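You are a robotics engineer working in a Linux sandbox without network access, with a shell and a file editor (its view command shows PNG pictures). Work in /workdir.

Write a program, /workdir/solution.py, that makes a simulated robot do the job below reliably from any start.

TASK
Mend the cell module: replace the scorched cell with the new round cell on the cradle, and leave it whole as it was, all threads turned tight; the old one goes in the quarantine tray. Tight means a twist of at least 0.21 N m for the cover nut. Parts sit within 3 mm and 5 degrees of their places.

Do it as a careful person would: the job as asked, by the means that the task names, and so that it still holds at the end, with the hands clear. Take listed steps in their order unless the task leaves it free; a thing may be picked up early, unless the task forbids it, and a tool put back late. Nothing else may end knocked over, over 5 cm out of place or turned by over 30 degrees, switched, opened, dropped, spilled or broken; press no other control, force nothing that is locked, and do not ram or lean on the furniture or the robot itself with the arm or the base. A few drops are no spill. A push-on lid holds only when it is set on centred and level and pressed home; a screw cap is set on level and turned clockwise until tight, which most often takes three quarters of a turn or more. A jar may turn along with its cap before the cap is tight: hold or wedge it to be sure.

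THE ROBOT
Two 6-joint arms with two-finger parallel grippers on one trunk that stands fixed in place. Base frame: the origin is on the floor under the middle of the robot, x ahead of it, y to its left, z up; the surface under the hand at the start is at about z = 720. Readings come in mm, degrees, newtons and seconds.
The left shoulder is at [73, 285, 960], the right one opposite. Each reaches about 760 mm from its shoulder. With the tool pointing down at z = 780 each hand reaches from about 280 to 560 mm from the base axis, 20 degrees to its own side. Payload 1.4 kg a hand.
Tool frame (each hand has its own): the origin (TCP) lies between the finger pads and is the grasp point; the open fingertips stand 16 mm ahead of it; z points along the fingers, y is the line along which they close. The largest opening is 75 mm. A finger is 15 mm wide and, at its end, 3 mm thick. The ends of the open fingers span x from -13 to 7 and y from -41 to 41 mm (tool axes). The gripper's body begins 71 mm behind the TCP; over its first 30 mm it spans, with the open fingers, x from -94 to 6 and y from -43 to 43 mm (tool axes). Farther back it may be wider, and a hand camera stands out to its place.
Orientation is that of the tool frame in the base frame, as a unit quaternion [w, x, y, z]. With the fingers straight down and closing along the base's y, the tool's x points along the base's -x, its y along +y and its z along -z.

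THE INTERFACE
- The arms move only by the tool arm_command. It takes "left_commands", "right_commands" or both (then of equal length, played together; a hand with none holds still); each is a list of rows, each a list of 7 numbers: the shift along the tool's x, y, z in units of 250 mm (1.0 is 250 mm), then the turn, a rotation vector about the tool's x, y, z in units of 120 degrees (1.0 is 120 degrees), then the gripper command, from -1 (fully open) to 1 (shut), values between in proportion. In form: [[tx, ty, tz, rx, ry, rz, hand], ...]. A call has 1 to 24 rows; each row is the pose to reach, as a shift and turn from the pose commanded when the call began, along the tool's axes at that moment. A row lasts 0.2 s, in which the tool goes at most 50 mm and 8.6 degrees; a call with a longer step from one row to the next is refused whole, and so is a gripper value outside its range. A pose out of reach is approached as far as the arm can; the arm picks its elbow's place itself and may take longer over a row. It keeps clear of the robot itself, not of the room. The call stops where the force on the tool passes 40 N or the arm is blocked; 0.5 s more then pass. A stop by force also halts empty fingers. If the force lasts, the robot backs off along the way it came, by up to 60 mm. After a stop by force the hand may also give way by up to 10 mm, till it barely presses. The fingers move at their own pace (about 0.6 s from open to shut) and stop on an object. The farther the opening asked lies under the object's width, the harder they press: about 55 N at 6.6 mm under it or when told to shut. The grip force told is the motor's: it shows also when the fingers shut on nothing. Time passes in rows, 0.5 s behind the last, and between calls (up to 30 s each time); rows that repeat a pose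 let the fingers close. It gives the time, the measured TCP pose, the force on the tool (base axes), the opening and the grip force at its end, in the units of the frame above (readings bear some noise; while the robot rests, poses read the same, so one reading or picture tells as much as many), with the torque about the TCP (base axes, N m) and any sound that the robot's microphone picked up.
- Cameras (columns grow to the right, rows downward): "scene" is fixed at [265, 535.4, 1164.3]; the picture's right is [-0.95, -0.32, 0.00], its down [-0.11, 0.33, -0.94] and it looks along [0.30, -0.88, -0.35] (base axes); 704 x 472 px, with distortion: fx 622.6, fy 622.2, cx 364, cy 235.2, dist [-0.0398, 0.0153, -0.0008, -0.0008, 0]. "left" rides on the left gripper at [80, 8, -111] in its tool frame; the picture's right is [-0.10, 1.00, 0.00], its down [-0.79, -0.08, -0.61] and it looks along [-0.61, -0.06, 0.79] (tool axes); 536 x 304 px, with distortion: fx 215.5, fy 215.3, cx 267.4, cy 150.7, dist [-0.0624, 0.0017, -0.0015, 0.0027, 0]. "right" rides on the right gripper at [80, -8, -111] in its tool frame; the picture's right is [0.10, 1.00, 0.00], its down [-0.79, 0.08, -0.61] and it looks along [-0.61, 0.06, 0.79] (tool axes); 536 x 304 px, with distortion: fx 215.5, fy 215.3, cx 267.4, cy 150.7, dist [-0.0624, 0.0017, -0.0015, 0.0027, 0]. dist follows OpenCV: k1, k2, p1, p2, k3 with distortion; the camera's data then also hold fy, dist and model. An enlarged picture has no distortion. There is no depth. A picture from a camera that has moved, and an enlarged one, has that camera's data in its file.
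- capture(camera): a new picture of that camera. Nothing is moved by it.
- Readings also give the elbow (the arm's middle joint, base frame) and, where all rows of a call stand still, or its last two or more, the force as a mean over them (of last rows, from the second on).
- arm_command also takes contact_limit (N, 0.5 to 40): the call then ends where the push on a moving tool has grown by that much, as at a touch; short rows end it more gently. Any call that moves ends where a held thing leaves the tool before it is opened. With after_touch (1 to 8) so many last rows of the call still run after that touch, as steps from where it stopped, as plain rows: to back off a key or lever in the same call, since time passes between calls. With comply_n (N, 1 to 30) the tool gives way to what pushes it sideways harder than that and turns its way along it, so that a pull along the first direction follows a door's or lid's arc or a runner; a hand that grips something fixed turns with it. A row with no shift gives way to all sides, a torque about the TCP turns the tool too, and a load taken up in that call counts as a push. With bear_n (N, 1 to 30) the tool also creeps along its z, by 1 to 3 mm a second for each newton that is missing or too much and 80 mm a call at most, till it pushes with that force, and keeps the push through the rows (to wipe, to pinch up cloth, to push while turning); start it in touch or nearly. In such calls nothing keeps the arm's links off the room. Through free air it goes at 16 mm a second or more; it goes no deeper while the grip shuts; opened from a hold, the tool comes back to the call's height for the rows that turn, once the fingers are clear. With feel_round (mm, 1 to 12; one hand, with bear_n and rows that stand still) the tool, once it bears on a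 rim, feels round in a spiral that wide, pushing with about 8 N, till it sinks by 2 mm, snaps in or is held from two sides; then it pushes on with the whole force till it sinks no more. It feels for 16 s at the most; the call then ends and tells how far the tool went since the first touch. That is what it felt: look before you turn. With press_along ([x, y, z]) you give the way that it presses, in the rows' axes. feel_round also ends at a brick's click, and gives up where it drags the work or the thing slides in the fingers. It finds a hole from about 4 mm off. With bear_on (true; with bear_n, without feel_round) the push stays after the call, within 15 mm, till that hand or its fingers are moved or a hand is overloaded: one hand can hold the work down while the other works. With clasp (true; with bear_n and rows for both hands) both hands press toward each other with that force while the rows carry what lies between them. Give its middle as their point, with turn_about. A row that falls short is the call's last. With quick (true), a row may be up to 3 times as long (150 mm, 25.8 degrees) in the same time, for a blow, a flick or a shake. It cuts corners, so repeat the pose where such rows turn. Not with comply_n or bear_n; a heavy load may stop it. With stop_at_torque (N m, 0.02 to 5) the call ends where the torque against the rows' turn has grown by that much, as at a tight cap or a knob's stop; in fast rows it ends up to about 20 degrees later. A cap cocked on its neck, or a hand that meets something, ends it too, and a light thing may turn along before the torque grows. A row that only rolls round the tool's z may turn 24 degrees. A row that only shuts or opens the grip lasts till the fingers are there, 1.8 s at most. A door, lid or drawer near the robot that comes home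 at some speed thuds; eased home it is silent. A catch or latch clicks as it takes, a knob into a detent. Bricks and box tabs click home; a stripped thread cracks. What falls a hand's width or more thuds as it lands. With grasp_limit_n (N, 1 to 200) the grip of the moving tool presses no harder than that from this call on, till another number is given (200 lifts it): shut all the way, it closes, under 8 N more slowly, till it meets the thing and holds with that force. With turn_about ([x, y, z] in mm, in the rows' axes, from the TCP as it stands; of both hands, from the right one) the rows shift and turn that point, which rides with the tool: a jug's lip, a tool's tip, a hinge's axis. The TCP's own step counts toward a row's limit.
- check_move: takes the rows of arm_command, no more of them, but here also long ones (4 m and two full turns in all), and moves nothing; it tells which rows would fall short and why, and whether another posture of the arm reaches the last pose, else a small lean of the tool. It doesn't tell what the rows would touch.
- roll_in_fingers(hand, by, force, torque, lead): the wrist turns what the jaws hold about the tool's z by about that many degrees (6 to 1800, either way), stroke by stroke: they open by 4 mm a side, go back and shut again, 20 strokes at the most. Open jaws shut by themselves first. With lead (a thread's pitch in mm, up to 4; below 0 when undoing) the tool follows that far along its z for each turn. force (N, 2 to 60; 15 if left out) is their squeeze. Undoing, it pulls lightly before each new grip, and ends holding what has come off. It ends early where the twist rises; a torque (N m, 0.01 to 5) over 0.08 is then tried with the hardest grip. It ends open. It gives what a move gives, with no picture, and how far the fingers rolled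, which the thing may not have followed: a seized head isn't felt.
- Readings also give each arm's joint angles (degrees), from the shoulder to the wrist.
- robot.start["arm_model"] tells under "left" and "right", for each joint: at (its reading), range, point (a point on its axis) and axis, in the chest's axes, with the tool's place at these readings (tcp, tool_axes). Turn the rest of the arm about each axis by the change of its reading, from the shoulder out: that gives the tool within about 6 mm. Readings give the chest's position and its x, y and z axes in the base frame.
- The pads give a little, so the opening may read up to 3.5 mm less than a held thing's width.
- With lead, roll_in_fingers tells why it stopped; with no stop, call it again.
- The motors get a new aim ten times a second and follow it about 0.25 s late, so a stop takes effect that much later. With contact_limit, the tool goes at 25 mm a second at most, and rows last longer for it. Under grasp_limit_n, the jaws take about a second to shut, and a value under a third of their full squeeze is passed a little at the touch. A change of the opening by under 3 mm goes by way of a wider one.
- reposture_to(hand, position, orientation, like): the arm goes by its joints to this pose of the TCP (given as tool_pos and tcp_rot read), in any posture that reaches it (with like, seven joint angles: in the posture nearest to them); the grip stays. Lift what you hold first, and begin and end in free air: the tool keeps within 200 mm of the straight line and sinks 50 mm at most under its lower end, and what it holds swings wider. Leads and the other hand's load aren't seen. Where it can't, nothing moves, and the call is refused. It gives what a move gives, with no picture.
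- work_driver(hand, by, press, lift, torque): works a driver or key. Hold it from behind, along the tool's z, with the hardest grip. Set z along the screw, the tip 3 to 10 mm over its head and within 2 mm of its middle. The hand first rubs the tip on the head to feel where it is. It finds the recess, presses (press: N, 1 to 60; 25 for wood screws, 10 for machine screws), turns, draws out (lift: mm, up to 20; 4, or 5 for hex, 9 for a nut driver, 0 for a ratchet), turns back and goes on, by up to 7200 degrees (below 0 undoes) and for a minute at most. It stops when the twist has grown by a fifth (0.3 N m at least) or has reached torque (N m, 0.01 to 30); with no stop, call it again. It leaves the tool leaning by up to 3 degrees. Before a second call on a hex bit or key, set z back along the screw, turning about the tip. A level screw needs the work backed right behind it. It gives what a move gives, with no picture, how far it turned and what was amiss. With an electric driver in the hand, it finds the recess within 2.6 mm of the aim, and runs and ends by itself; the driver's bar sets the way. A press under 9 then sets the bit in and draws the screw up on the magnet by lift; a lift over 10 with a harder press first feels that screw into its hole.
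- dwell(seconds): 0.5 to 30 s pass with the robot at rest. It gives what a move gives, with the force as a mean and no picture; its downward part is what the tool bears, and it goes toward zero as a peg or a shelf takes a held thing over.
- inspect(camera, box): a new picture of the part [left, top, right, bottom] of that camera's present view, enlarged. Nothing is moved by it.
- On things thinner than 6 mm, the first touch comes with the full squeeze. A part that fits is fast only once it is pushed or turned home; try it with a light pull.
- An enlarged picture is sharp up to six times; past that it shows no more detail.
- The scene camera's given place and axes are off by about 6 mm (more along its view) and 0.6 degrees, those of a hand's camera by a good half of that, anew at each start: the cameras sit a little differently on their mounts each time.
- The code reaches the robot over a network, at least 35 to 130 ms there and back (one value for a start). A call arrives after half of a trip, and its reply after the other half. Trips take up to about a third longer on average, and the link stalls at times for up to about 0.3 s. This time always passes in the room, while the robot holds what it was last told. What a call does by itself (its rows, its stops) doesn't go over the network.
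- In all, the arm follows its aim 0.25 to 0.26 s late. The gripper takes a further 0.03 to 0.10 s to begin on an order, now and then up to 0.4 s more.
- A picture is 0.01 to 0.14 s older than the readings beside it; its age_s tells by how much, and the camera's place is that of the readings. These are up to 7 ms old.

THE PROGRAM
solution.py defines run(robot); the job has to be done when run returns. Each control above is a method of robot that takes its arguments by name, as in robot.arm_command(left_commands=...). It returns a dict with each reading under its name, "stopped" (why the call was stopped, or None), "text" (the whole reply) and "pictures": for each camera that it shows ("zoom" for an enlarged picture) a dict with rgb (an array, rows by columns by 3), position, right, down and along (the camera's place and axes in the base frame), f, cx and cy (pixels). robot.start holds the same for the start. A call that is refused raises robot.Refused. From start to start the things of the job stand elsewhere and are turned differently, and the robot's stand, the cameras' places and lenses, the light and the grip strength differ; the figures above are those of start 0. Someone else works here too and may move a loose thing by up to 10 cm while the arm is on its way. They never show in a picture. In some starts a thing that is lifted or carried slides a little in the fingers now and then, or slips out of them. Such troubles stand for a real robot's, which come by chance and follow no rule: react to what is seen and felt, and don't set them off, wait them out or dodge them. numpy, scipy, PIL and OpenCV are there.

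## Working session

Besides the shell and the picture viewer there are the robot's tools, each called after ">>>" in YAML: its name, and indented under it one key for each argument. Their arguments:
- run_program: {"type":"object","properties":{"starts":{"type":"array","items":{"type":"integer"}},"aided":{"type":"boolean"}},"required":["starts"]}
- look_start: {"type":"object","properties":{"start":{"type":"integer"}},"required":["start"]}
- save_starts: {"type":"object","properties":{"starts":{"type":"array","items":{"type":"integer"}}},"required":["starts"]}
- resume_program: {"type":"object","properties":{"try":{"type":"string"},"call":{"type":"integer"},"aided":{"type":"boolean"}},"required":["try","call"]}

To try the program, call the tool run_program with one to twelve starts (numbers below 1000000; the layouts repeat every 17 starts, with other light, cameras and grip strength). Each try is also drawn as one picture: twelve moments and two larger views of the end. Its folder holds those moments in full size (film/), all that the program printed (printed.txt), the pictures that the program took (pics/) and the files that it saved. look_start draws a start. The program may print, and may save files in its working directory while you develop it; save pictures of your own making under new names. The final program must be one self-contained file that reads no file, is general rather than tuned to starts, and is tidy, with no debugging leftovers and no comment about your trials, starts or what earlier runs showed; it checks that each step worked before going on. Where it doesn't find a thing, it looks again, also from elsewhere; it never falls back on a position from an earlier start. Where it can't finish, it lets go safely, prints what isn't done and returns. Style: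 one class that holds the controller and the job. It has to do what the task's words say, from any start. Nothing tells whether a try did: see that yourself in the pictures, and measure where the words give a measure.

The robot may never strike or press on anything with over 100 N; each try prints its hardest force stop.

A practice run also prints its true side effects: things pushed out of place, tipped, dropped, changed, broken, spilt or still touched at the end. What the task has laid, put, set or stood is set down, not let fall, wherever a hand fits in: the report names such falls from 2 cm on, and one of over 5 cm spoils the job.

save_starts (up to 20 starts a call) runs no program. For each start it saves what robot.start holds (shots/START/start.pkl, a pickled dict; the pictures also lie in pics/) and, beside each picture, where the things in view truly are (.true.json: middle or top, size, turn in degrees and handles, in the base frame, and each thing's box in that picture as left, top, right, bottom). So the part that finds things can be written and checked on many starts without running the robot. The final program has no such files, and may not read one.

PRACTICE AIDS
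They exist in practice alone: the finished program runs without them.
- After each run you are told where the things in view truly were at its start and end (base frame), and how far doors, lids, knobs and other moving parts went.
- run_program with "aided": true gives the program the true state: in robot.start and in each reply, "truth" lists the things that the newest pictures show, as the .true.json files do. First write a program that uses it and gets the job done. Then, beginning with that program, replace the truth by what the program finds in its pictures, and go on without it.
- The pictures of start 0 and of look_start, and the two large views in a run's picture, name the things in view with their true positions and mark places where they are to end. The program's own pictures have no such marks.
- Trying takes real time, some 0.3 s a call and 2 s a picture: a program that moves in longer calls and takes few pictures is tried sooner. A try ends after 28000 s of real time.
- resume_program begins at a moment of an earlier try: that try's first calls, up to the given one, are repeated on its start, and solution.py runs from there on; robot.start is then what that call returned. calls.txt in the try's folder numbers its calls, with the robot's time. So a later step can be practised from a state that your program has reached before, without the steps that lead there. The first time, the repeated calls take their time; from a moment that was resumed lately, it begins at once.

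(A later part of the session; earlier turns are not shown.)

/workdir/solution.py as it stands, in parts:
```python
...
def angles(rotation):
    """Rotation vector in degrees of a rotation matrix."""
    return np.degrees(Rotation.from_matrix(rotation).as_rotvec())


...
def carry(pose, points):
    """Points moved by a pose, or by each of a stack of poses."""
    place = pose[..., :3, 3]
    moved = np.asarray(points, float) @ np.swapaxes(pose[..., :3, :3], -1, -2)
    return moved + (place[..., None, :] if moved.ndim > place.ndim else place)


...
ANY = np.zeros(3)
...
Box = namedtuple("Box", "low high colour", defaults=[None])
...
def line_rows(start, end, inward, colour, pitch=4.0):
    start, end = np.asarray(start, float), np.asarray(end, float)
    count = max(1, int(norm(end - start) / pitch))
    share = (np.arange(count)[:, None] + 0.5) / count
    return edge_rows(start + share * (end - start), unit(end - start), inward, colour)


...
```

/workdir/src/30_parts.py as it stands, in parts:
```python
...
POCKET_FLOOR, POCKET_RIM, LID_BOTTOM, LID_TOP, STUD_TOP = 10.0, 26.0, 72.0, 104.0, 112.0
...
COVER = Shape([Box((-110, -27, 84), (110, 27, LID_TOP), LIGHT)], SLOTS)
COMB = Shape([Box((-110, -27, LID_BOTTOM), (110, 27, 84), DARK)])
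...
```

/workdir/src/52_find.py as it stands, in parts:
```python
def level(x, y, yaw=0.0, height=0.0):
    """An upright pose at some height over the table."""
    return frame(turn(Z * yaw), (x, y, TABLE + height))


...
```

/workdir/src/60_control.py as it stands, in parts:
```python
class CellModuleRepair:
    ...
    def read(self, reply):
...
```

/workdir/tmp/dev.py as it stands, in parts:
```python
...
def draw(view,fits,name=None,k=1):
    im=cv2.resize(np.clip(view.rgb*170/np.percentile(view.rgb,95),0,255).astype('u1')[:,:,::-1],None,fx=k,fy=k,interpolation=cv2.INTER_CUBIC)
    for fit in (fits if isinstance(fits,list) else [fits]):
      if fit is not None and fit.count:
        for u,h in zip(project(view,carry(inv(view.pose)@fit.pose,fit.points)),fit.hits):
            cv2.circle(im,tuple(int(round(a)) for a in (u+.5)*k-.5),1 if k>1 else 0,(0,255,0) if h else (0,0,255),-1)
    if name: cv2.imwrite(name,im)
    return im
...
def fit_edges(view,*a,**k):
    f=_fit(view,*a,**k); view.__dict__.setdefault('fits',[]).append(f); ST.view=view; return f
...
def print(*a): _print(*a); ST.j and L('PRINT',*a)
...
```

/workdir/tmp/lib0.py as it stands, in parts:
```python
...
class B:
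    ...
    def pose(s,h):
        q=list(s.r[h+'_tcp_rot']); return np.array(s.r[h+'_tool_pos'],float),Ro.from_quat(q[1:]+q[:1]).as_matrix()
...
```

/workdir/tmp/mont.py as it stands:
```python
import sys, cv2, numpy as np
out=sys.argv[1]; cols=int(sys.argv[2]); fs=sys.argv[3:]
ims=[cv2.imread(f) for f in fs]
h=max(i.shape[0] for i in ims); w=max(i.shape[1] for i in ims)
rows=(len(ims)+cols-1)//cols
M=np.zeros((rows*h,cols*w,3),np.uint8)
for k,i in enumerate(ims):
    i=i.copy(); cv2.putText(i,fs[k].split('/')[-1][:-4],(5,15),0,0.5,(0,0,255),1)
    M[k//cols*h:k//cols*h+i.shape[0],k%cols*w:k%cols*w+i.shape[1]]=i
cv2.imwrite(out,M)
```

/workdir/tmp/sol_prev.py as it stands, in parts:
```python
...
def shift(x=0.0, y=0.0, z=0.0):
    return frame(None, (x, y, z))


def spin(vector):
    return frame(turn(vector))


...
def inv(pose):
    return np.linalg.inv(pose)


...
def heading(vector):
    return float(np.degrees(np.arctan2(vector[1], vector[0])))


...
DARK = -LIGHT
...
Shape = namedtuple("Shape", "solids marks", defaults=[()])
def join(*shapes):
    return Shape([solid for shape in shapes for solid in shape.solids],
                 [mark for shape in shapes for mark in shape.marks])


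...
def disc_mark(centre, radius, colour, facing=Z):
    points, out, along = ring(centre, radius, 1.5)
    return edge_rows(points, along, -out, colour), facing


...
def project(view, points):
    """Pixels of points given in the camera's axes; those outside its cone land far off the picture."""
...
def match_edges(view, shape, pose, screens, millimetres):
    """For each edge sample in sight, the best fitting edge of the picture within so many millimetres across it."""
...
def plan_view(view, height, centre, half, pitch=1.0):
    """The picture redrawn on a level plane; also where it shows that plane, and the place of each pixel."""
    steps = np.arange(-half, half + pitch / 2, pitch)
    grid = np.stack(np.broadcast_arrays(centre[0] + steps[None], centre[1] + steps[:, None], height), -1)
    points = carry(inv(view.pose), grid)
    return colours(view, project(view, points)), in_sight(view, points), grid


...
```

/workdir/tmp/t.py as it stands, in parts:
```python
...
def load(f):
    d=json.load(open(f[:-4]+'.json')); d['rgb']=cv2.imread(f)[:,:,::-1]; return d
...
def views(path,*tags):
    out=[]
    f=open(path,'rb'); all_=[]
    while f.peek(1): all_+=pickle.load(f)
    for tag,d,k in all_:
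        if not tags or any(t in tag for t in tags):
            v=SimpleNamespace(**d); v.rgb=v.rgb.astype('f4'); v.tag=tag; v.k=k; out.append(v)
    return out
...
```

```bash
cd /workdir; cat src/20_shapes.py src/50_vision.py; sed -n '/def lid_guesses/,/^def [a-k m-z]/p' src/52_find.py
```

```text
# ---------------------------------------------------------------- shapes and their edges

# How the inner side of an edge differs in colour from its outer side.
LIGHT = np.array([1.0, 1.0, 1.0]) / 3
DARK = -LIGHT
RED = np.array([0.7, -0.7, 0.0])
GREEN = np.array([-0.6, 0.9, -0.3])
YELLOW = np.array([0.5, 0.3, -0.8])
ANY = np.zeros(3)

# Solids without a colour hide and obstruct, but their outline is not looked for.
Box = namedtuple("Box", "low high colour", defaults=[None])
Drum = namedtuple("Drum", "x y radius bottom top colour ends", defaults=[None, (True, True)])
# A mark is a set of edge samples on a surface, with the way that the surface faces.
Shape = namedtuple("Shape", "solids marks", defaults=[()])


def join(*shapes):
    return Shape([solid for shape in shapes for solid in shape.solids],
                 [mark for shape in shapes for mark in shape.marks])


def edge_rows(points, tangents, inward, colour):
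    """Edge samples: place, direction, the way to the inner side and its colour."""
    return np.hstack([np.broadcast_to(part, points.shape) for part in (points, tangents, inward, colour)])


def line_rows(start, end, inward, colour, pitch=4.0):
    start, end = np.asarray(start, float), np.asarray(end, float)
    count = max(1, int(norm(end - start) / pitch))
    share = (np.arange(count)[:, None] + 0.5) / count
    return edge_rows(start + share * (end - start), unit(end - start), inward, colour)


def ring(centre, radius, pitch=2.0):
    """Points, outward directions and tangents of a level circle."""
    angle = np.linspace(0, 2 * np.pi, max(16, int(2 * np.pi * radius / pitch)), endpoint=False)
    out = np.c_[np.cos(angle), np.sin(angle), 0 * angle]
    return np.asarray(centre, float) + radius * out, out, np.cross(Z, out)


def disc_mark(centre, radius, colour, facing=Z):
    points, out, along = ring(centre, radius, 1.5)
    return edge_rows(points, along, -out, colour), facing


def band_mark(centre, radius, colour_above):
    points, out, along = ring(centre, radius)
    return edge_rows(points, along, Z, colour_above), out


def box_outline(box, eye):
    rows, ends = [], np.array([box.low, box.high], float)
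    seen = np.array([eye < ends[0], eye > ends[1]])
    for side, axis in np.argwhere(seen):
        for end, other in np.argwhere(~seen):
            if other != axis:
                line = ends.copy()
                line[:, axis], line[:, other] = ends[side, axis], ends[end, other]
                rows.append(line_rows(*line, np.eye(3)[other] * (1 - 2 * end), box.colour))
    return rows


def drum_outline(drum, eye):
    rows, axis = [], np.array([drum.x, drum.y, 0.0])
    toward = (eye - axis) * (1, 1, 0)
    if norm(toward) > drum.radius:
        for sign in (1, -1):
            out = turn(Z * sign * np.degrees(np.arccos(drum.radius / norm(toward)))) @ unit(toward)
            foot = axis + drum.radius * out
            rows.append(line_rows(foot + Z * drum.bottom, foot + Z * drum.top, -out, drum.colour, 2.0))
    for wanted, height, up in zip(drum.ends, (drum.bottom, drum.top), (-1, 1)):
        if wanted:
            points, out, along = ring(axis + Z * height, drum.radius)
            wall_seen = ((eye - points) * out).sum(1) > 0
            if up * (eye[2] - height) > 0:
                rows.append(edge_rows(points, along, -out, drum.colour)[~wall_seen])
            else:
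                rows.append(edge_rows(points, along, -up * Z, drum.colour)[wall_seen])
    return rows


def hidden(shape, eye, points, margin):
    """Which points the shape, grown by the margin, hides from the eye."""
    way = points - eye
    way[np.abs(way) < 1e-9] = 1e-9
    result = np.zeros(points.shape[:-1], bool)
    for solid in shape.solids:
        if isinstance(solid, Box):
            first = (np.subtract(solid.low, margin) - eye) / way
            second = (np.add(solid.high, margin) - eye) / way
            near, far = np.minimum(first, second).max(-1), np.maximum(first, second).min(-1)
        else:
            start = eye[:2] - (solid.x, solid.y)
            square = (way[..., :2] ** 2).sum(-1)
            middle = -(way[..., :2] @ start) / square
            half = np.sqrt(np.maximum(middle ** 2 - (start @ start - (solid.radius + margin) ** 2) / square, 0))
            first, second = ((height - eye[2]) / way[..., 2] for height in (solid.bottom - margin, solid.top + margin))
            near = np.maximum(middle - half, np.minimum(first, second))
            far = np.minimum(middle + half, np.maximum(first, second))
        result |= (near < far) & (far > 0) & (near < 1)
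    return result


def distance(shape, points):
    """Distance of points from the shape, below zero inside it."""
    result = np.full(points.shape[:-1], np.inf)
    for solid in shape.solids:
        if isinstance(solid, Box):
            outside = np.maximum(solid.low - points, points - solid.high)
        else:
            outside = np.stack([np.hypot(points[..., 0] - solid.x, points[..., 1] - solid.y) - solid.radius,
                                np.maximum(solid.bottom - points[..., 2], points[..., 2] - solid.top)], -1)
        result = np.minimum(result, np.linalg.norm(np.maximum(outside, 0), axis=-1) + np.minimum(outside.max(-1), 0))
    return result


def edges(shape, eye):
    """The edge samples of the shape that the eye sees."""
    rows = [part for solid in shape.solids if solid.colour is not None
            for part in (box_outline if isinstance(solid, Box) else drum_outline)(solid, eye)]
    rows += [part[(unit(eye - part[:, :3]) * facing).sum(1) > 0.2] for part, facing in shape.marks]
    rows = np.vstack(rows + [np.zeros((0, 12))])
    return rows[~hidden(shape, eye, rows[:, :3] + unit(eye - rows[:, :3]) * 1.5, -0.2)]


def corners(shape):
    """Corners of boxes round the shape's solids."""
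    spans = [(solid.low, solid.high) if isinstance(solid, Box) else
             ((solid.x - solid.radius, solid.y - solid.radius, solid.bottom),
              (solid.x + solid.radius, solid.y + solid.radius, solid.top)) for solid in shape.solids]
    return np.array([(x, y, z) for span in spans for x in np.array(span)[:, 0] for y in np.array(span)[:, 1]
                     for z in np.array(span)[:, 2]], float)


# ---------------------------------------------------------------- pictures

def make_view(picture):
    """A picture with its lens; pose is the camera's place as the readings give it."""
    rgb = np.ascontiguousarray(picture["rgb"]).astype(np.float32)
    axes = np.array([picture["right"], picture["down"], picture["along"]], float).T
    return SimpleNamespace(rgb=cv2.GaussianBlur(rgb, (0, 0), 0.8), size=np.array(rgb.shape[1::-1]), hulls=[],
                           pose=frame(Rotation.from_matrix(axes).as_matrix(), picture["position"]),
                           focal=np.array([picture["f"], picture.get("fy", picture["f"])], float),
                           centre=np.array([picture["cx"], picture["cy"]], float),
                           dist=np.array(picture.get("dist", np.zeros(5)), float))


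def project(view, points):
    """Pixels of points given in the camera's axes; those outside its cone land far off the picture."""
    depth = np.maximum(points[..., 2], 1e-3)
    x, y = points[..., 0] / depth, points[..., 1] / depth
    k1, k2, p1, p2, k3 = view.dist
    square = x * x + y * y
    radial = 1 + square * (k1 + square * (k2 + square * k3))
    flat = np.stack([x * radial + 2 * p1 * x * y + p2 * (square + 2 * x * x),
                     y * radial + p1 * (square + 2 * y * y) + 2 * p2 * x * y], -1)
    return np.where(((depth > 1) & (square < 3.5))[..., None], flat * view.focal + view.centre, -1e4)


def in_sight(view, points, border=2.0):
    """Which points, given in the camera's axes, lie in the picture and not behind the camera's own hand."""
    pixels = project(view, points)
    result = ((pixels > border) & (pixels < view.size - 1 - border)).all(-1)
    flat = points[..., :2] / np.maximum(points[..., 2:], 1e-3)
    for hull in view.hulls:
        rim = cv2.convexHull((hull[:, :2] / hull[:, 2:]).astype(np.float32))[:, 0]
        inward = (np.roll(rim, -1, 0) - rim)[:, ::-1] * (-1, 1)
        result &= (flat @ inward.T < (rim * inward).sum(1)).any(-1)
    return result


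def colours(view, pixels):
    grid = np.asarray(pixels, np.float32)
    found = cv2.remap(view.rgb, grid.reshape(len(grid), -1, 2), None, cv2.INTER_LINEAR, borderMode=cv2.BORDER_REPLICATE)
    return found.reshape(grid.shape[:-1] + (3,))


def unscreened(points, eye, screens, margin=0.5):
    """Which points no screen, a (shape, pose) pair, hides from the eye."""
    result = np.ones(points.shape[:-1], bool)
    for shape, pose in screens:
        result &= ~hidden(shape, carry(inv(pose), eye), carry(inv(pose), points), margin)
    return result


def match_edges(view, shape, pose, screens, millimetres):
    """For each edge sample in sight, the best fitting edge of the picture within so many millimetres across it."""
    rows = edges(shape, inv(pose)[:3, 3])
    points = carry(pose, rows[:, :3])
    keep = in_sight(view, points, 4) & unscreened(points, np.zeros(3), screens)
    if keep.sum() < 8:
        return None
    rows, points = rows[keep], points[keep]
    pixels = project(view, points)
    along = unit(project(view, points + 0.2 * rows[:, 3:6] @ pose[:3, :3].T) - pixels)
    across = along[:, ::-1] * (1, -1)
    inner = project(view, points + 0.2 * rows[:, 6:9] @ pose[:3, :3].T) - pixels
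    across *= np.where((inner * across).sum(1) < 0, -1, 1)[:, None]
    scale = view.focal[0] / points[:, 2]
    width = max(2.0, millimetres * np.median(scale))
    step = max(0.5, width / 20)
    offsets = np.arange(-np.ceil(width / step) - 3, np.ceil(width / step) + 4) * step
    line = pixels[:, None] + offsets[None, :, None] * across[:, None]
    profile = np.sqrt(sum(colours(view, line + side * along[:, None]) for side in (-1.5, 0, 1.5)) / 3 + 4)
    slope = profile[:, 4:] + profile[:, 3:-1] - profile[:, 1:-3] - profile[:, :-4]
    offsets, colour = offsets[3:-3], rows[:, 9:]
    answer = np.where(colour.any(1)[:, None], np.einsum("nkc,nc->nk", slope, colour), np.linalg.norm(slope, axis=2) / 1.7)
    middle = answer[:, 1:-1]
    peaks = np.where((middle >= answer[:, :-2]) & (middle > answer[:, 2:]), middle, 0)
    best = np.argmax(np.sqrt(np.maximum(peaks, 0)) * np.exp(-0.5 * (offsets / width) ** 2), 1)
    each = np.arange(len(rows))
    before, peak, after = (answer[each, best + k] for k in range(3))
    exact = offsets[best] + step * np.clip(0.5 * (before - after) / (before - 2 * peak + after - 1e-9), -1, 1)
    return SimpleNamespace(points=rows[:, :3], found=pixels + exact[:, None] * across, across=across, scale=scale,
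                           strength=np.clip((peaks[each, best] - 0.2) / 0.6, 0, 1))


def fit_edges(view, shape, guess, spread, reach, screens=(), pivot=(0, 0, 0)):
    """Refine the pose of a shape on the edges of a picture; poses are given as view.pose is.

    spread is the doubt of the guess: three shifts and three turns in the shape's axes, about the pivot.
    reach is how far an edge is looked for at first. support is the share of the edges in sight that were found.
    """
    to_camera = inv(view.pose)
    screens = [(screen, to_camera @ pose) for screen, pose in screens]
    start = pose = to_camera @ guess @ shift(*pivot)
    spread, back = np.asarray(spread, float), inv(shift(*pivot))
    for millimetres in np.geomspace(reach, 0.6, 3 + int(2 * np.log2(reach))):
        match = match_edges(view, shape, pose @ back, screens, millimetres)
        if match is None:
            return SimpleNamespace(pose=guess, support=0.0, count=0)

        def misses(trial):
            return ((project(view, carry(trial @ back, match.points)) - match.found) * match.across).sum(1) / match.scale

        for tight in (1.0, 0.6, 0.4):
            miss = misses(pose)
            slopes = np.stack([(misses(pose @ twist(0.01 * step)) - miss) / 0.01 for step in np.eye(6)], 1)
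            width = np.maximum(tight * millimetres, np.hypot(0.25, 0.6 / match.scale))
            weight = match.strength / (1 + (miss / width) ** 2) ** 2 / width ** 2 * (np.abs(slopes).max(1) < 50)
            normal = (slopes.T * weight) @ slopes + np.diag(spread ** -2)
            pull = (slopes.T * weight) @ miss + untwist(inv(start) @ pose) / spread ** 2
            pose = pose @ twist(-np.linalg.solve(normal, pull))
    hits = (np.abs(misses(pose)) < 0.35 + 1 / match.scale) & (match.strength > 0.2)
    return SimpleNamespace(pose=view.pose @ pose @ back, support=float(hits.mean()), count=int(hits.sum()),
                           points=match.points, hits=hits)


def sight_weight(ray, size):
    """How well a picture along this ray, or each of these, tells the place of a thing of this size: inverse covariance."""
    length = np.linalg.norm(ray, axis=-1)[..., None, None]
    along = unit(ray)[..., :, None] * unit(ray)[..., None, :]
    return (np.eye(3) - along) / (0.2 + length / 2000) ** 2 + along / (0.5 + 0.4 * length / size) ** 2


def level_doubt(weight):
    """How far off, in the level, a place with this inverse covariance may be."""
    return np.sqrt(np.trace(inv(weight)[..., :2, :2], axis1=-2, axis2=-1))


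def plan_view(view, height, centre, half, pitch=1.0):
    """The picture redrawn on a level plane; also where it shows that plane, and the place of each pixel."""
    steps = np.arange(-half, half + pitch / 2, pitch)
    grid = np.stack(np.broadcast_arrays(centre[0] + steps[None], centre[1] + steps[:, None], height), -1)
    points = carry(inv(view.pose), grid)
    return colours(view, project(view, points)), in_sight(view, points), grid


def blobs(mask, grid, smallest, largest):
    """Middle, long direction, length and width of the patches of a plan view with so many pixels."""
    _, labels, stats, _ = cv2.connectedComponentsWithStats(mask.astype(np.uint8))
    found = []
    for label in np.flatnonzero((stats[1:, 4] > smallest) & (stats[1:, 4] < largest)) + 1:
        points = grid[labels == label]
        values, vectors = np.linalg.eigh(np.cov(points.T))
        length, width = np.sqrt(12 * np.maximum(values[[2, 1]], 0))
        found.append(SimpleNamespace(middle=points.mean(0), way=vectors[:, 2], length=length, width=width, points=points))
    return found


def lid_guesses(view, height, centre, half):
    """Poses of the lid that agree with a row of dark slots at about this height."""
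    rgb, shown, grid = plan_view(view, height, centre, half)
    grey = rgb.mean(2)
    ground = cv2.morphologyEx(grey, cv2.MORPH_CLOSE, np.ones((7, 7), np.uint8))
    bars = [bar for bar in blobs((grey < 0.84 * ground) & shown, grid, 50, 260) if 27 < bar.length < 46 and bar.width < 6.5]
    row = []
    for bar in bars:
        side = np.cross(bar.way, Z)
        near = [other for other in bars if abs(other.way @ bar.way) > 0.98 and norm(other.middle - bar.middle) < 140
                and abs((other.middle - bar.middle) @ bar.way) < 3 + 0.2 * norm(other.middle - bar.middle)]
        if len(near) > len(row):
            row, level = sorted(near, key=lambda other: other.middle @ side), np.c_[side, bar.way, Z]
    if len(row) < 4:
        return []
    gaps = np.diff([bar.middle @ level[:, 0] for bar in row])
    run = max(np.split(np.arange(len(row)), np.flatnonzero(np.abs(gaps / np.median(gaps) - 1) > 0.25) + 1), key=len)
    if not (4 <= len(run) <= 13 and 7.5 < np.median(gaps) < 13):
        return []
    row, numbers = [row[index] for index in run], np.arange(len(run))
    ends = np.array([bar.middle + sign * level[:, 1] * bar.length / 2 for bar in row for sign in (1, -1)])
    eye, start = view.pose[:3, 3], frame(level, ends.mean(0))
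    model = np.array([(10 * number, 18 * sign, LID_TOP) for number in numbers for sign in (1, -1)])
    middle = model.mean(0)

    def misses(six):
        return np.r_[400 * (unit(carry(start @ twist(six), model - middle) - eye) - unit(ends - eye)).ravel(), six[3:] / 2]

    pose = start @ twist(least_squares(misses, np.zeros(6)).x) @ shift(*-middle)
    return [pose @ shift(60 - 10 * first) for first in range(int(13 - numbers[-1]))]
```

```bash
cd /workdir; cat tmp/e2.py; cd runs/044_start41; python3 ../../tmp/mont.py /workdir/tmp/m.png 3 view0.png view1.png view2.png view3.png view4.png; python3 - <<'E'
import json,glob
f=sorted(glob.glob('/workdir/shots/*/pics/*scene.true.json'))[0]
d=json.load(open(f)); d=d if isinstance(d,list) else d.get('things',d)
for t in d: print({k:v for k,v in t.items() if k!='box'})
E
```

```text
def pic(j,arm,pts,name):
    v=j.snap(arm,pts,6); draw(v,None,name+'.png'); keep(v,name)
    _print(name,[(t['centre'],t['yaw'],t['tilt']) for n in('cell comb','contact bridge') for t in ST.truth.get(n,[])])
def run(robot):
    j=load_state(robot,'/workdir/runs/042_start41/s7.pkl'); ST.j=j; ST.calls=451
    j.call('dwell',seconds=0.5)
    for a in j.arms: j.anchor(a)
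    arm=j.arms[0]; P=j.things['lid'].pose=level(457,478,-88,-LID_BOTTOM)
    g=Grasp(spin(Z*180)@from_above(92,5),54.,75.)
    j.take(arm,'lid',g)
    Q=level(360,478,-88,-84); T=Q@inv(arm.held.grasp)
    j.move(arm,shift(z=45)@T); j.move(arm,shift(z=6)@T); j.lower(arm,Q); j.release(arm)
    j.note('comb',P,shape=LID)
    pts=carry(P,[(x,y,z) for x in(-72,72) for y in(-27,27) for z in(80,100)])
    V=j.viewpoints(arm,pts,12000,50,130,10); eye=(forward(arm,V)@arm.mount)[:,:3,3]; e=unit(carry(inv(P),eye)-90*Z)
    for n,d in enumerate(((0,0,1),(0,1,.25),(0,-1,.25),(-1,0,.6),(1,0,.6))):
        j.go(arm,V[(e@unit(np.array(d,float))).argmax()]); pic(j,arm,carry(P,corners(COMB)),'all%d'%n); pic(j,arm,pts,'view%d'%n)
    j.calls=ST.calls; save_state(j,'s7b.pkl'); _print(ST.calls)
{'name': 'module base', 'centre': [480.0, -216.0, 776.0], 'size': [220.0, 72.0, 112.0], 'yaw': -123.0, 'tilt': 0, 'foot_top_z': [720.0, 832.0]}
{'name': 'round cell', 'centre': [511.0, -168.0, 765.0], 'size': [32.0, 32.0, 70.0], 'yaw': -123.0, 'tilt': 0, 'foot_top_z': [730.0, 800.0]}
{'name': 'round cell', 'centre': [470.0, -231.0, 765.0], 'size': [32.0, 32.0, 70.0], 'yaw': -123.0, 'tilt': 0, 'foot_top_z': [730.0, 800.0]}
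{'name': 'round cell', 'centre': [450.0, -263.0, 765.0], 'size': [32.0, 32.0, 70.0], 'yaw': -123.0, 'tilt': 180, 'foot_top_z': [730.0, 800.0]}
{'name': 'round cell', 'centre': [631.0, -333.0, 741.0], 'size': [32.0, 32.0, 70.0], 'yaw': 16.0, 'tilt': 90, 'foot_top_z': [722.0, 760.0]}
{'name': 'cell comb', 'centre': [480.0, -216.0, 798.0], 'size': [220.0, 54.0, 12.0], 'yaw': -123.0, 'tilt': 0, 'foot_top_z': [792.0, 804.0]}
{'name': 'module cover', 'centre': [480.0, -216.0, 814.0], 'size': [220.0, 54.0, 20.0], 'yaw': -123.0, 'tilt': 0, 'foot_top_z': [804.0, 824.0]}
{'name': 'cover nut', 'centre': [531.0, -137.0, 833.0], 'size': [28.0, 27.0, 18.0], 'yaw': -123.0, 'tilt': 0, 'foot_top_z': [824.0, 842.0]}
{'name': 'cover nut', 'centre': [429.0, -295.0, 833.0], 'size': [28.0, 27.0, 18.0], 'yaw': -123.0, 'tilt': 0, 'foot_top_z': [824.0, 842.0]}
{'name': 'scorched cell', 'centre': [490.0, -200.0, 765.0], 'size': [32.0, 32.0, 70.0], 'yaw': -123.0, 'tilt': 180, 'foot_top_z': [730.0, 800.0]}
{'name': 'bin', 'top': [590.0, -23.0, 724.0], 'size': [124.0, 94.0], 'yaw': -162.0}
{'name': 'quarantine tray', 'centre': [590.0, -23.0, 737.0], 'size': [130.0, 100.0, 35.0], 'yaw': -162.0, 'tilt': 0, 'foot_top_z': [720.0, 755.0]}
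{'name': 'cradle', 'centre': [631.0, -333.0, 726.0], 'size': [60.0, 52.0, 12.0], 'yaw': -74.0, 'tilt': 0, 'foot_top_z': [720.0, 732.0]}
```

View /workdir/tmp/m.png

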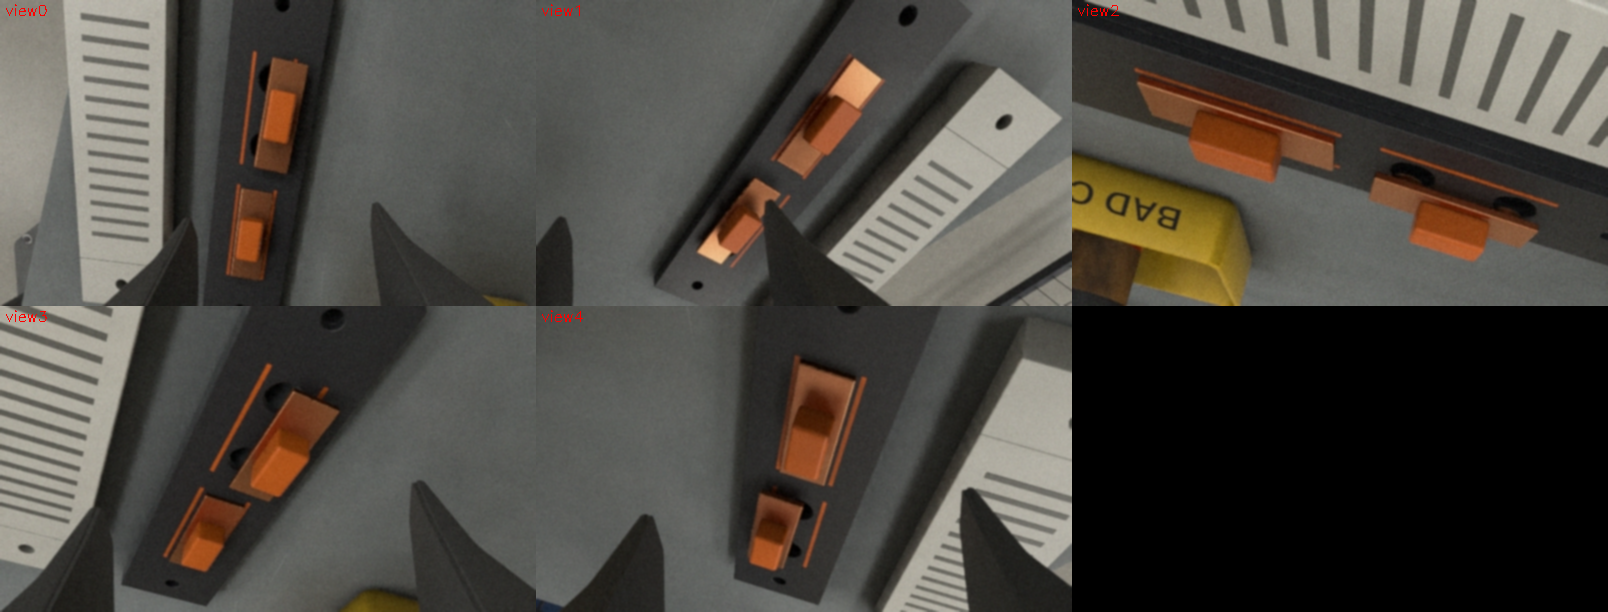

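```bash
cd /workdir; cp -r src old/src_051; grep -h "view\|all" runs/044_start41/printed.txt | head -4; cat tmp/ed.py; sed -n 1,30p src/52_find.py; cat > tmp/b1.py <<'E'
import sys; sys.path.insert(0,'tmp')
from t import *
V=views('runs/044_start41/views.pkl','view','all')
COPPER=np.array([.8,0,-.8])
CL=Shape(COMB.solids,[disc_mark((x,0,84),4,DARK) for x in (-94,94)])
ims=[]
for a,v in zip(V[::2],V[1::2]):
    P=level(457,478,-88,-LID_BOTTOM)
    f=max((fit_edges(a,CL,shift(x,y)@P,(5,5,6,2,2,3),5,(),(0,0,78)) for x in(-6,0,6) for y in(-6,0,6)),key=lambda f:f.count*f.support)
    print(a.tag,f.support,f.count,f.pose[:3,3].round(1),heading(f.pose[:3,0]))
    if v.tag in('view0','view3'):
      for h in (84,87,99):
        w=SimpleNamespace(**vars(v)); w.pose=inv(f.pose)@v.pose; w.hulls=[]
        rgb,sh,g=plan_view(w,h,(0,0),100,.2); im=np.clip(rgb*1.5,0,255).astype('u1')[375:625,100:900,::-1].copy()
        for x in range(0,800,50): im[:6,x]=255; im[-6:,x]=255
        for y in range(25,250,50): im[y,:6]=255; im[y,-6:]=255; im[y,395:405]=255
        ims.append(im)
cv2.imwrite('tmp/m.png',np.hstack([np.vstack(ims[:3]),np.vstack(ims[3:])]))
E
python3 tmp/b1.py
```

```text
all0 [([465.0, 474.0, 726.0], -89.0, 0), ([472.0, 510.0, 741.0], -91.0, 0), ([466.0, 436.0, 738.0], -89.0, 0)]
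view0 [([465.0, 474.0, 726.0], -89.0, 0), ([472.0, 510.0, 741.0], -91.0, 0), ([466.0, 436.0, 738.0], -89.0, 0)]
all1 [([465.0, 474.0, 726.0], -89.0, 0), ([472.0, 510.0, 741.0], -91.0, 0), ([466.0, 436.0, 738.0], -89.0, 0)]
view1 [([465.0, 474.0, 726.0], -89.0, 0), ([472.0, 510.0, 741.0], -91.0, 0), ([466.0, 436.0, 738.0], -89.0, 0)]
def sub(f,a,b):
    f='/workdir/src/'+f if '/' not in f else f
    s=open(f).read(); assert s.count(a)==1,(f,s.count(a),a); open(f,'w').write(s.replace(a,b))
def cut(f,a,b,new):
    f='/workdir/src/'+f; s=open(f).read(); i=s.index(a); j=s.index(b,i) if b else len(s); open(f,'w').write(s[:i]+new+s[j:])


def level(x, y, yaw=0.0, height=0.0):
    """An upright pose at some height over the table."""
    return frame(turn(Z * yaw), (x, y, TABLE + height))


def painted(rgb, paint):
    """Which colours count as red, green, brown, yellow or black."""
    if paint == "black":
        return ~painted(rgb, "red") & ~painted(rgb, "green")
    low, high, strength = {"red": (-16, 12, 0.42), "green": (85, 165, 0.25), "brown": (14, 52, 0.3),
                           "yellow": (36, 64, 0.5)}[paint]
    hue, purity, value = cv2.cvtColor(np.float32(rgb).reshape(-1, 1, 3) / 255, cv2.COLOR_RGB2HSV)[:, 0].T
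    return ((low < wrap(hue)) & (wrap(hue) < high) & (purity > strength) & (value > 0.07)).reshape(np.shape(rgb)[:-1])


def at_height(view, point, height):
    """Where the camera's ray through a point meets a level."""
    eye = view.pose[:3, 3]
    return eye + (point - eye) * (height - eye[2]) / (point[2] - eye[2])


def paint_share(view, poses, heights, paint, screens=()):
    """For cells at these poses, how much of the side that faces the camera shows this paint at these heights."""
    poses = np.asarray(poses)
    eye = carry(inv(poses), view.pose[:3, 3][None])[:, 0]
    around = np.arctan2(eye[:, 1], eye[:, 0])[:, None, None] + np.radians([-35, 0, 35])[:, None]
    spots = np.stack(np.broadcast_arrays(16 * np.cos(around), 16 * np.sin(around), np.array(heights, float)), -1)
    points = carry(poses, spots.reshape(len(poses), -1, 3))
all0 0.8869565217391304 102 [455.8 489.3 670.6] -89.19762167419765
all1 0.8333333333333334 130 [449.7 475.6 646.6] -89.37662049098999
all2 0.6551724137931034 114 [451.8 477.9 647.8] -86.76275000798239
all3 0.8735632183908046 152 [450.9 471.6 646.1] -88.99827753509949
all4 0.8390804597701149 146 [451.2 477.1 647.6] -89.02835536741016
```

View /workdir/tmp/m.png

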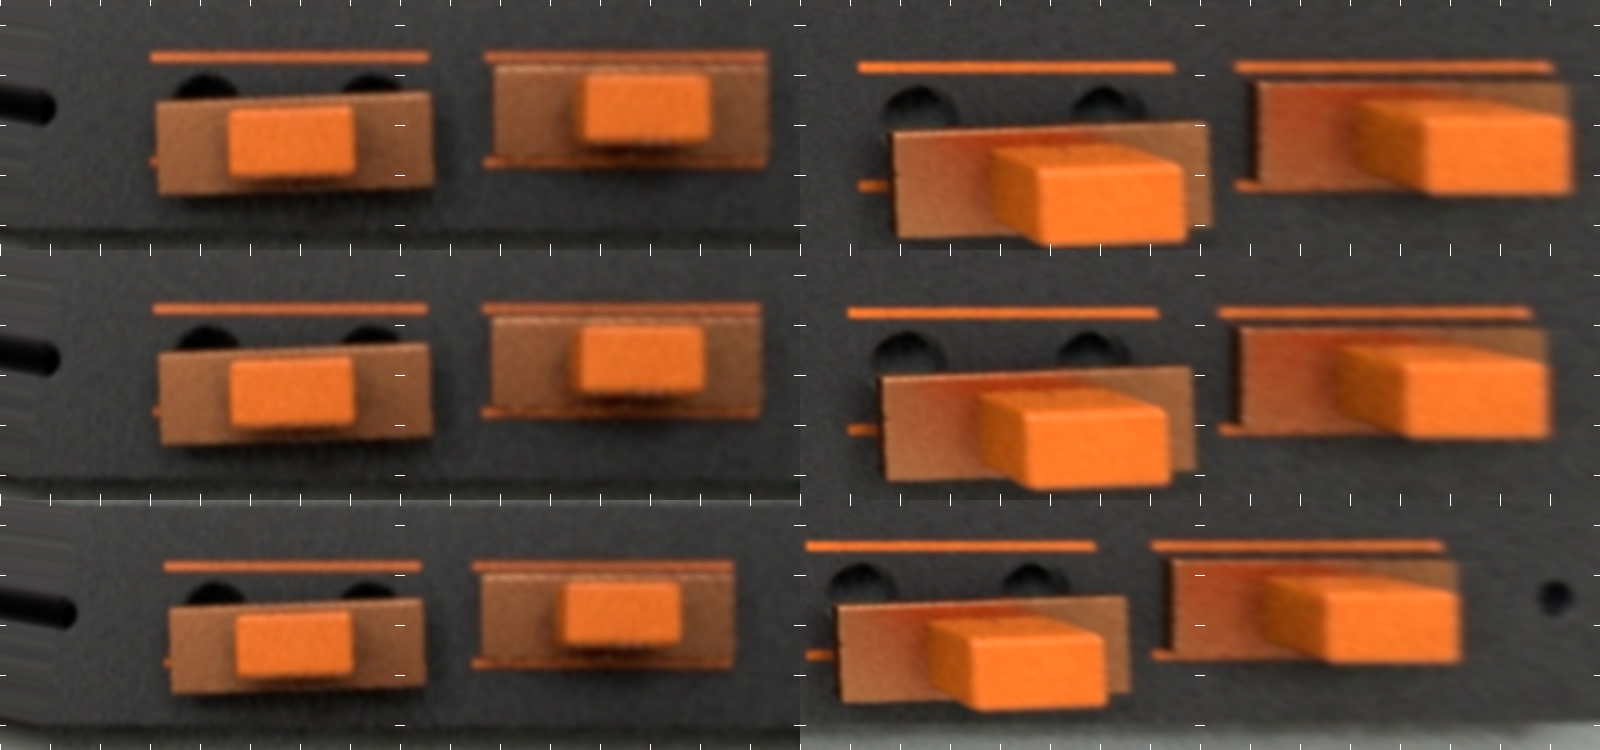

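```bash
cd /workdir; cat > tmp/b2.py <<'E'
import sys; sys.path.insert(0,'tmp')
from t import *
import solution as S
V=views('runs/044_start41/views.pkl','view','all')
COPPER=np.array([.8,0,-.8])
def comb(yi=11,yo=13,x0=6,x1=69,r=4):
    lines=[(line_rows((x0*s,y*t,84),(x1*s,y*t,84),w*t*Y,COPPER,6),Z) for s in(1,-1) for t in(1,-1) for y,w in((yi,1),(yo,-1))]
    return Shape(COMB.solids+[Box((x-30,-10,84),(x+30,10,87)) for x in(-37.5,37.5)]+[Box((x-13,-7,84),(x+13,7,99)) for x in(-37.5,37.5)],[disc_mark((x,0,84),r,DARK) for x in (-94,94)]+lines)
def bridge(a=84,b=87,hx=13,hy=7,top=99.5,px=30,py=10): return Shape([Box((-px,-py,a),(px,py,b),COPPER),Box((-hx,-hy,b),(hx,hy,top),ANY)])
P=level(451,477,-89,-LID_BOTTOM)
F=[]
for v in V:
    f=max((fit_edges(v,comb(),shift(x,y)@P,(5,5,6,2,2,3),5,(),(0,0,78)) for x in(-6,0,6) for y in(-6,0,6)),key=lambda f:f.count*f.support)
    print(v.tag,round(f.support,2),f.count,f.pose[:3,3].round(1),round(heading(f.pose[:3,0]),1)); F.append(f.pose)
def score(shape,poses,spread):
    fs=[fit_edges(v,shape,p,spread,1.2,(),(0,0,86)) for v,p in poses]; return np.mean([f.support for f in fs])
def search(mk,p,poses,spread):
    best=score(mk(**p),poses,spread)
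    for _ in range(3):
        for k in p:
            for d in(.5,-.5,1,-1):
                q={**p,k:p[k]+d}; s=score(mk(**q),poses,spread)
                if s>best+.002: best,p=s,q
    print(best,p); return p
search(comb,dict(yi=11,yo=13,x0=6,x1=69,r=4),list(zip(V,F)),(1,1,1,.5,.5,.5))
B=[]
for v,p in list(zip(V,F))[1::2]:
  for x in(-37.5,37.5):
    f=max((fit_edges(v,bridge(),p@shift(x+dx,dy,dz),(3,3,2,1,1,5),3,(),(0,0,88)) for dx in(-4,0,4) for dy in(-6,0,6) for dz in(0,3)),key=lambda f:f.count*f.support)
    r=inv(p)@f.pose; print(v.tag,x,round(f.support,2),f.count,carry(r,(0,0,88)).round(1),angles(r[:3,:3]).round(1))
    if x>0: B.append((v,p@shift(x)))
search(bridge,dict(a=84,b=87,hx=13,hy=7,top=99.5,px=30,py=10),B,(1,1,.1,.1,.1,1))
E
python3 tmp/b2.py
```

```text
all0 0.61 135 [451.3 474.2 646.9] -88.9
view0 0.66 115 [454.1 476.4 652.3] -89.7
all1 0.75 153 [449.8 475.6 646.7] -89.4
view1 0.74 136 [450.6 475.2 646.8] -89.2
all2 0.66 132 [451.8 477.9 647.7] -86.5
view2 0.69 92 [456.1 481.1 646.4] -81.6
all3 0.8 195 [451.3 471.7 646.1] -89.0
view3 0.9 188 [450.6 471.7 646.4] -89.0
all4 0.79 200 [451.2 477.  647.7] -89.0
view4 0.82 174 [451.  477.4 647.7] -89.0
0.7596262416588637 {'yi': 10.5, 'yo': 13, 'x0': 7, 'x1': 69, 'r': 3.5}
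view0 -37.5 0.67 44 [-38.3   6.1  89.9] [ 0.1  0.1 -1. ]
view0 37.5 0.88 58 [34.3  2.7 91.1] [-0.1  0.4  0.5]
view1 -37.5 0.79 41 [-36.6   6.7  87.9] [-0.1 -0.2 -2.3]
view1 37.5 0.64 38 [38.3  4.  90.1] [ 0.1 -0.1 -0.2]
view2 -37.5 0.8 47 [-36.6   4.2  91.7] [-0.1 -0.8 -8. ]
view2 37.5 0.78 46 [38.2 -5.6 89. ] [ 0.9 -0.3 -2.1]
view3 -37.5 0.93 54 [-35.4   8.2  92.3] [ 0.4  0.3 -2. ]
view3 37.5 0.82 45 [35.1  0.3 91.6] [ 0.3  1.  -0.2]
view4 -37.5 0.74 46 [-36.4   7.2  91.8] [ 0.2 -1.  -0. ]
view4 37.5 0.74 49 [38.8  0.6 89.4] [-0.6 -0.7 -0.3]
0.6668989283553712 {'a': 85.5, 'b': 87, 'hx': 11.5, 'hy': 7, 'top': 99.0, 'px': 30.5, 'py': 10}
```

```bash
cd /workdir; cat > tmp/b3.py <<'E'
exec(open('tmp/b2.py').read().split('def score')[0].replace("print(v.tag","(v.tag"))
from scipy.optimize import least_squares
use=[(v,p) for v,p in zip(V,F) if v.tag in('view1','view3','view4','all3','all4','all1')]
use+=[(V[1],F[0]),(V[5],F[4])]
def sc(p,x):
    q=dict(p); pose=shift(x+q.pop('dx'),q.pop('dy'))@spin(Z*q.pop('yaw')); t=0;n=0
    for v,P in use:
        T=inv(v.pose)@P@pose; m=match_edges(v,bridge(**q),T,[],1.5)
        miss=((project(v,carry(T,m.points))-m.found)*m.across).sum(1)/m.scale
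        t+=(m.strength*np.exp(-(miss/.8)**2)).mean();n+=1
    return t/n
for x,p0 in((37.5,dict(dx=0,dy=0,yaw=0)),(-37.5,dict(dx=1,dy=7,yaw=-2))):
  for lift in(0,2,4,6):
    p=dict(p0,a=84+lift,b=87+lift,hx=13,hy=7,top=99+lift,px=30,py=10); best=sc(p,x)
    for step in(1,1,.5,.5,.25):
        for k in p:
            for d in(step,-step):
                q={**p,k:p[k]+d}; s=sc(q,x)
                if s>best: best,p=s,q
    print(round(best,2),p)
E
python3 tmp/b3.py; grep -h -A0 "bridge" runs/050_start34/log.txt | head -3 | cut -c1-250
```

```text
0.57 {'dx': 1, 'dy': 0.75, 'yaw': 1.0, 'a': 85, 'b': 88, 'hx': 12.75, 'hy': 6.75, 'top': 99, 'px': 29.75, 'py': 11.5}
0.6 {'dx': 1, 'dy': 0.75, 'yaw': -0.25, 'a': 84.75, 'b': 87.5, 'hx': 12.5, 'hy': 6.75, 'top': 99.25, 'px': 30, 'py': 12}
0.54 {'dx': 0.75, 'dy': 1, 'yaw': 0.5, 'a': 87.75, 'b': 88.25, 'hx': 12.5, 'hy': 7, 'top': 99.75, 'px': 30.25, 'py': 11.25}
0.47 {'dx': 0.75, 'dy': 1.5, 'yaw': 0.75, 'a': 87.5, 'b': 90.75, 'hx': 12.5, 'hy': 7.75, 'top': 106.25, 'px': 30, 'py': 10.5}
0.43 {'dx': 0.5, 'dy': 7, 'yaw': -1.75, 'a': 85, 'b': 89.5, 'hx': 12.25, 'hy': 7, 'top': 100, 'px': 30.5, 'py': 10}
0.72 {'dx': 1.75, 'dy': 8, 'yaw': -2, 'a': 88.5, 'b': 91.5, 'hx': 12.5, 'hy': 6.75, 'top': 103, 'px': 30, 'py': 10.5}
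0.72 {'dx': 1.75, 'dy': 8, 'yaw': -2, 'a': 88.25, 'b': 91.5, 'hx': 12.5, 'hy': 6.75, 'top': 103, 'px': 30, 'py': 10.5}
0.72 {'dx': 1.5, 'dy': 8, 'yaw': -1.75, 'a': 88.75, 'b': 91, 'hx': 12.5, 'hy': 6.5, 'top': 103.0, 'px': 30.5, 'py': 10.75}
```

```bash
cd /workdir; cat > tmp/b4.py <<'E'
import sys; sys.path.insert(0,'tmp')
from t import *
V=views('runs/044_start41/views.pkl','view','all')
COPPER=np.array([.7,0,-.7])
def bridge_at(x):
    return Shape([Box((x - 30, -10.3, 84.7), (x + 30, 10.3, 87.7), COPPER), Box((x - 12.5, -6.8, 87.7), (x + 12.5, 6.8, 99.5), ANY)])
lines=[(line_rows((7*s,13*t,84),(69*s,13*t,84),-t*Y,COPPER),Z) for s in(1,-1) for t in(1,-1)]
holes=[disc_mark((x,0,84),3.7,DARK) for x in (-94,94)]
A=join(Shape(COMB.solids,holes+lines),bridge_at(-37.5),bridge_at(37.5))
P=level(451,477,-89,-LID_BOTTOM); ims=[]
C=[(COVER,level(357,478,-88,-84))]
for v in V:
    f=max((fit_edges(v,A,shift(x,y)@P,(5,5,6,2,2,3),5,C,(0,0,78)) for x in(-6,0,6) for y in(-6,0,6)),key=lambda f:f.count*f.support)
    print(v.tag,round(f.support,2),f.count,f.pose[:3,3].round(1),round(heading(f.pose[:3,0]),1))
    if 'all' in v.tag: ims.append(draw(v,f))
cv2.imwrite('tmp/m.png',np.vstack([np.hstack(ims[:3]),np.hstack(ims[3:]+[0*ims[0]])]))
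E
python3 tmp/b4.py
```

```text
all0 0.53 175 [454.3 474.8 647.5] -89.1
view0 0.52 146 [460.5 473.8 653.2] -89.2
all1 0.74 226 [449.  475.7 646.5] -89.6
view1 0.76 214 [449.5 475.6 646.7] -89.4
all2 0.6 182 [452.7 477.6 647.8] -88.3
view2 0.62 138 [455.8 476.9 646.7] -88.6
all3 0.67 233 [450.9 471.9 646.5] -89.0
view3 0.69 214 [449.9 472.1 646.9] -89.0
all4 0.64 229 [451.3 477.  647.7] -89.0
view4 0.61 195 [450.6 477.2 647.9] -89.0
```

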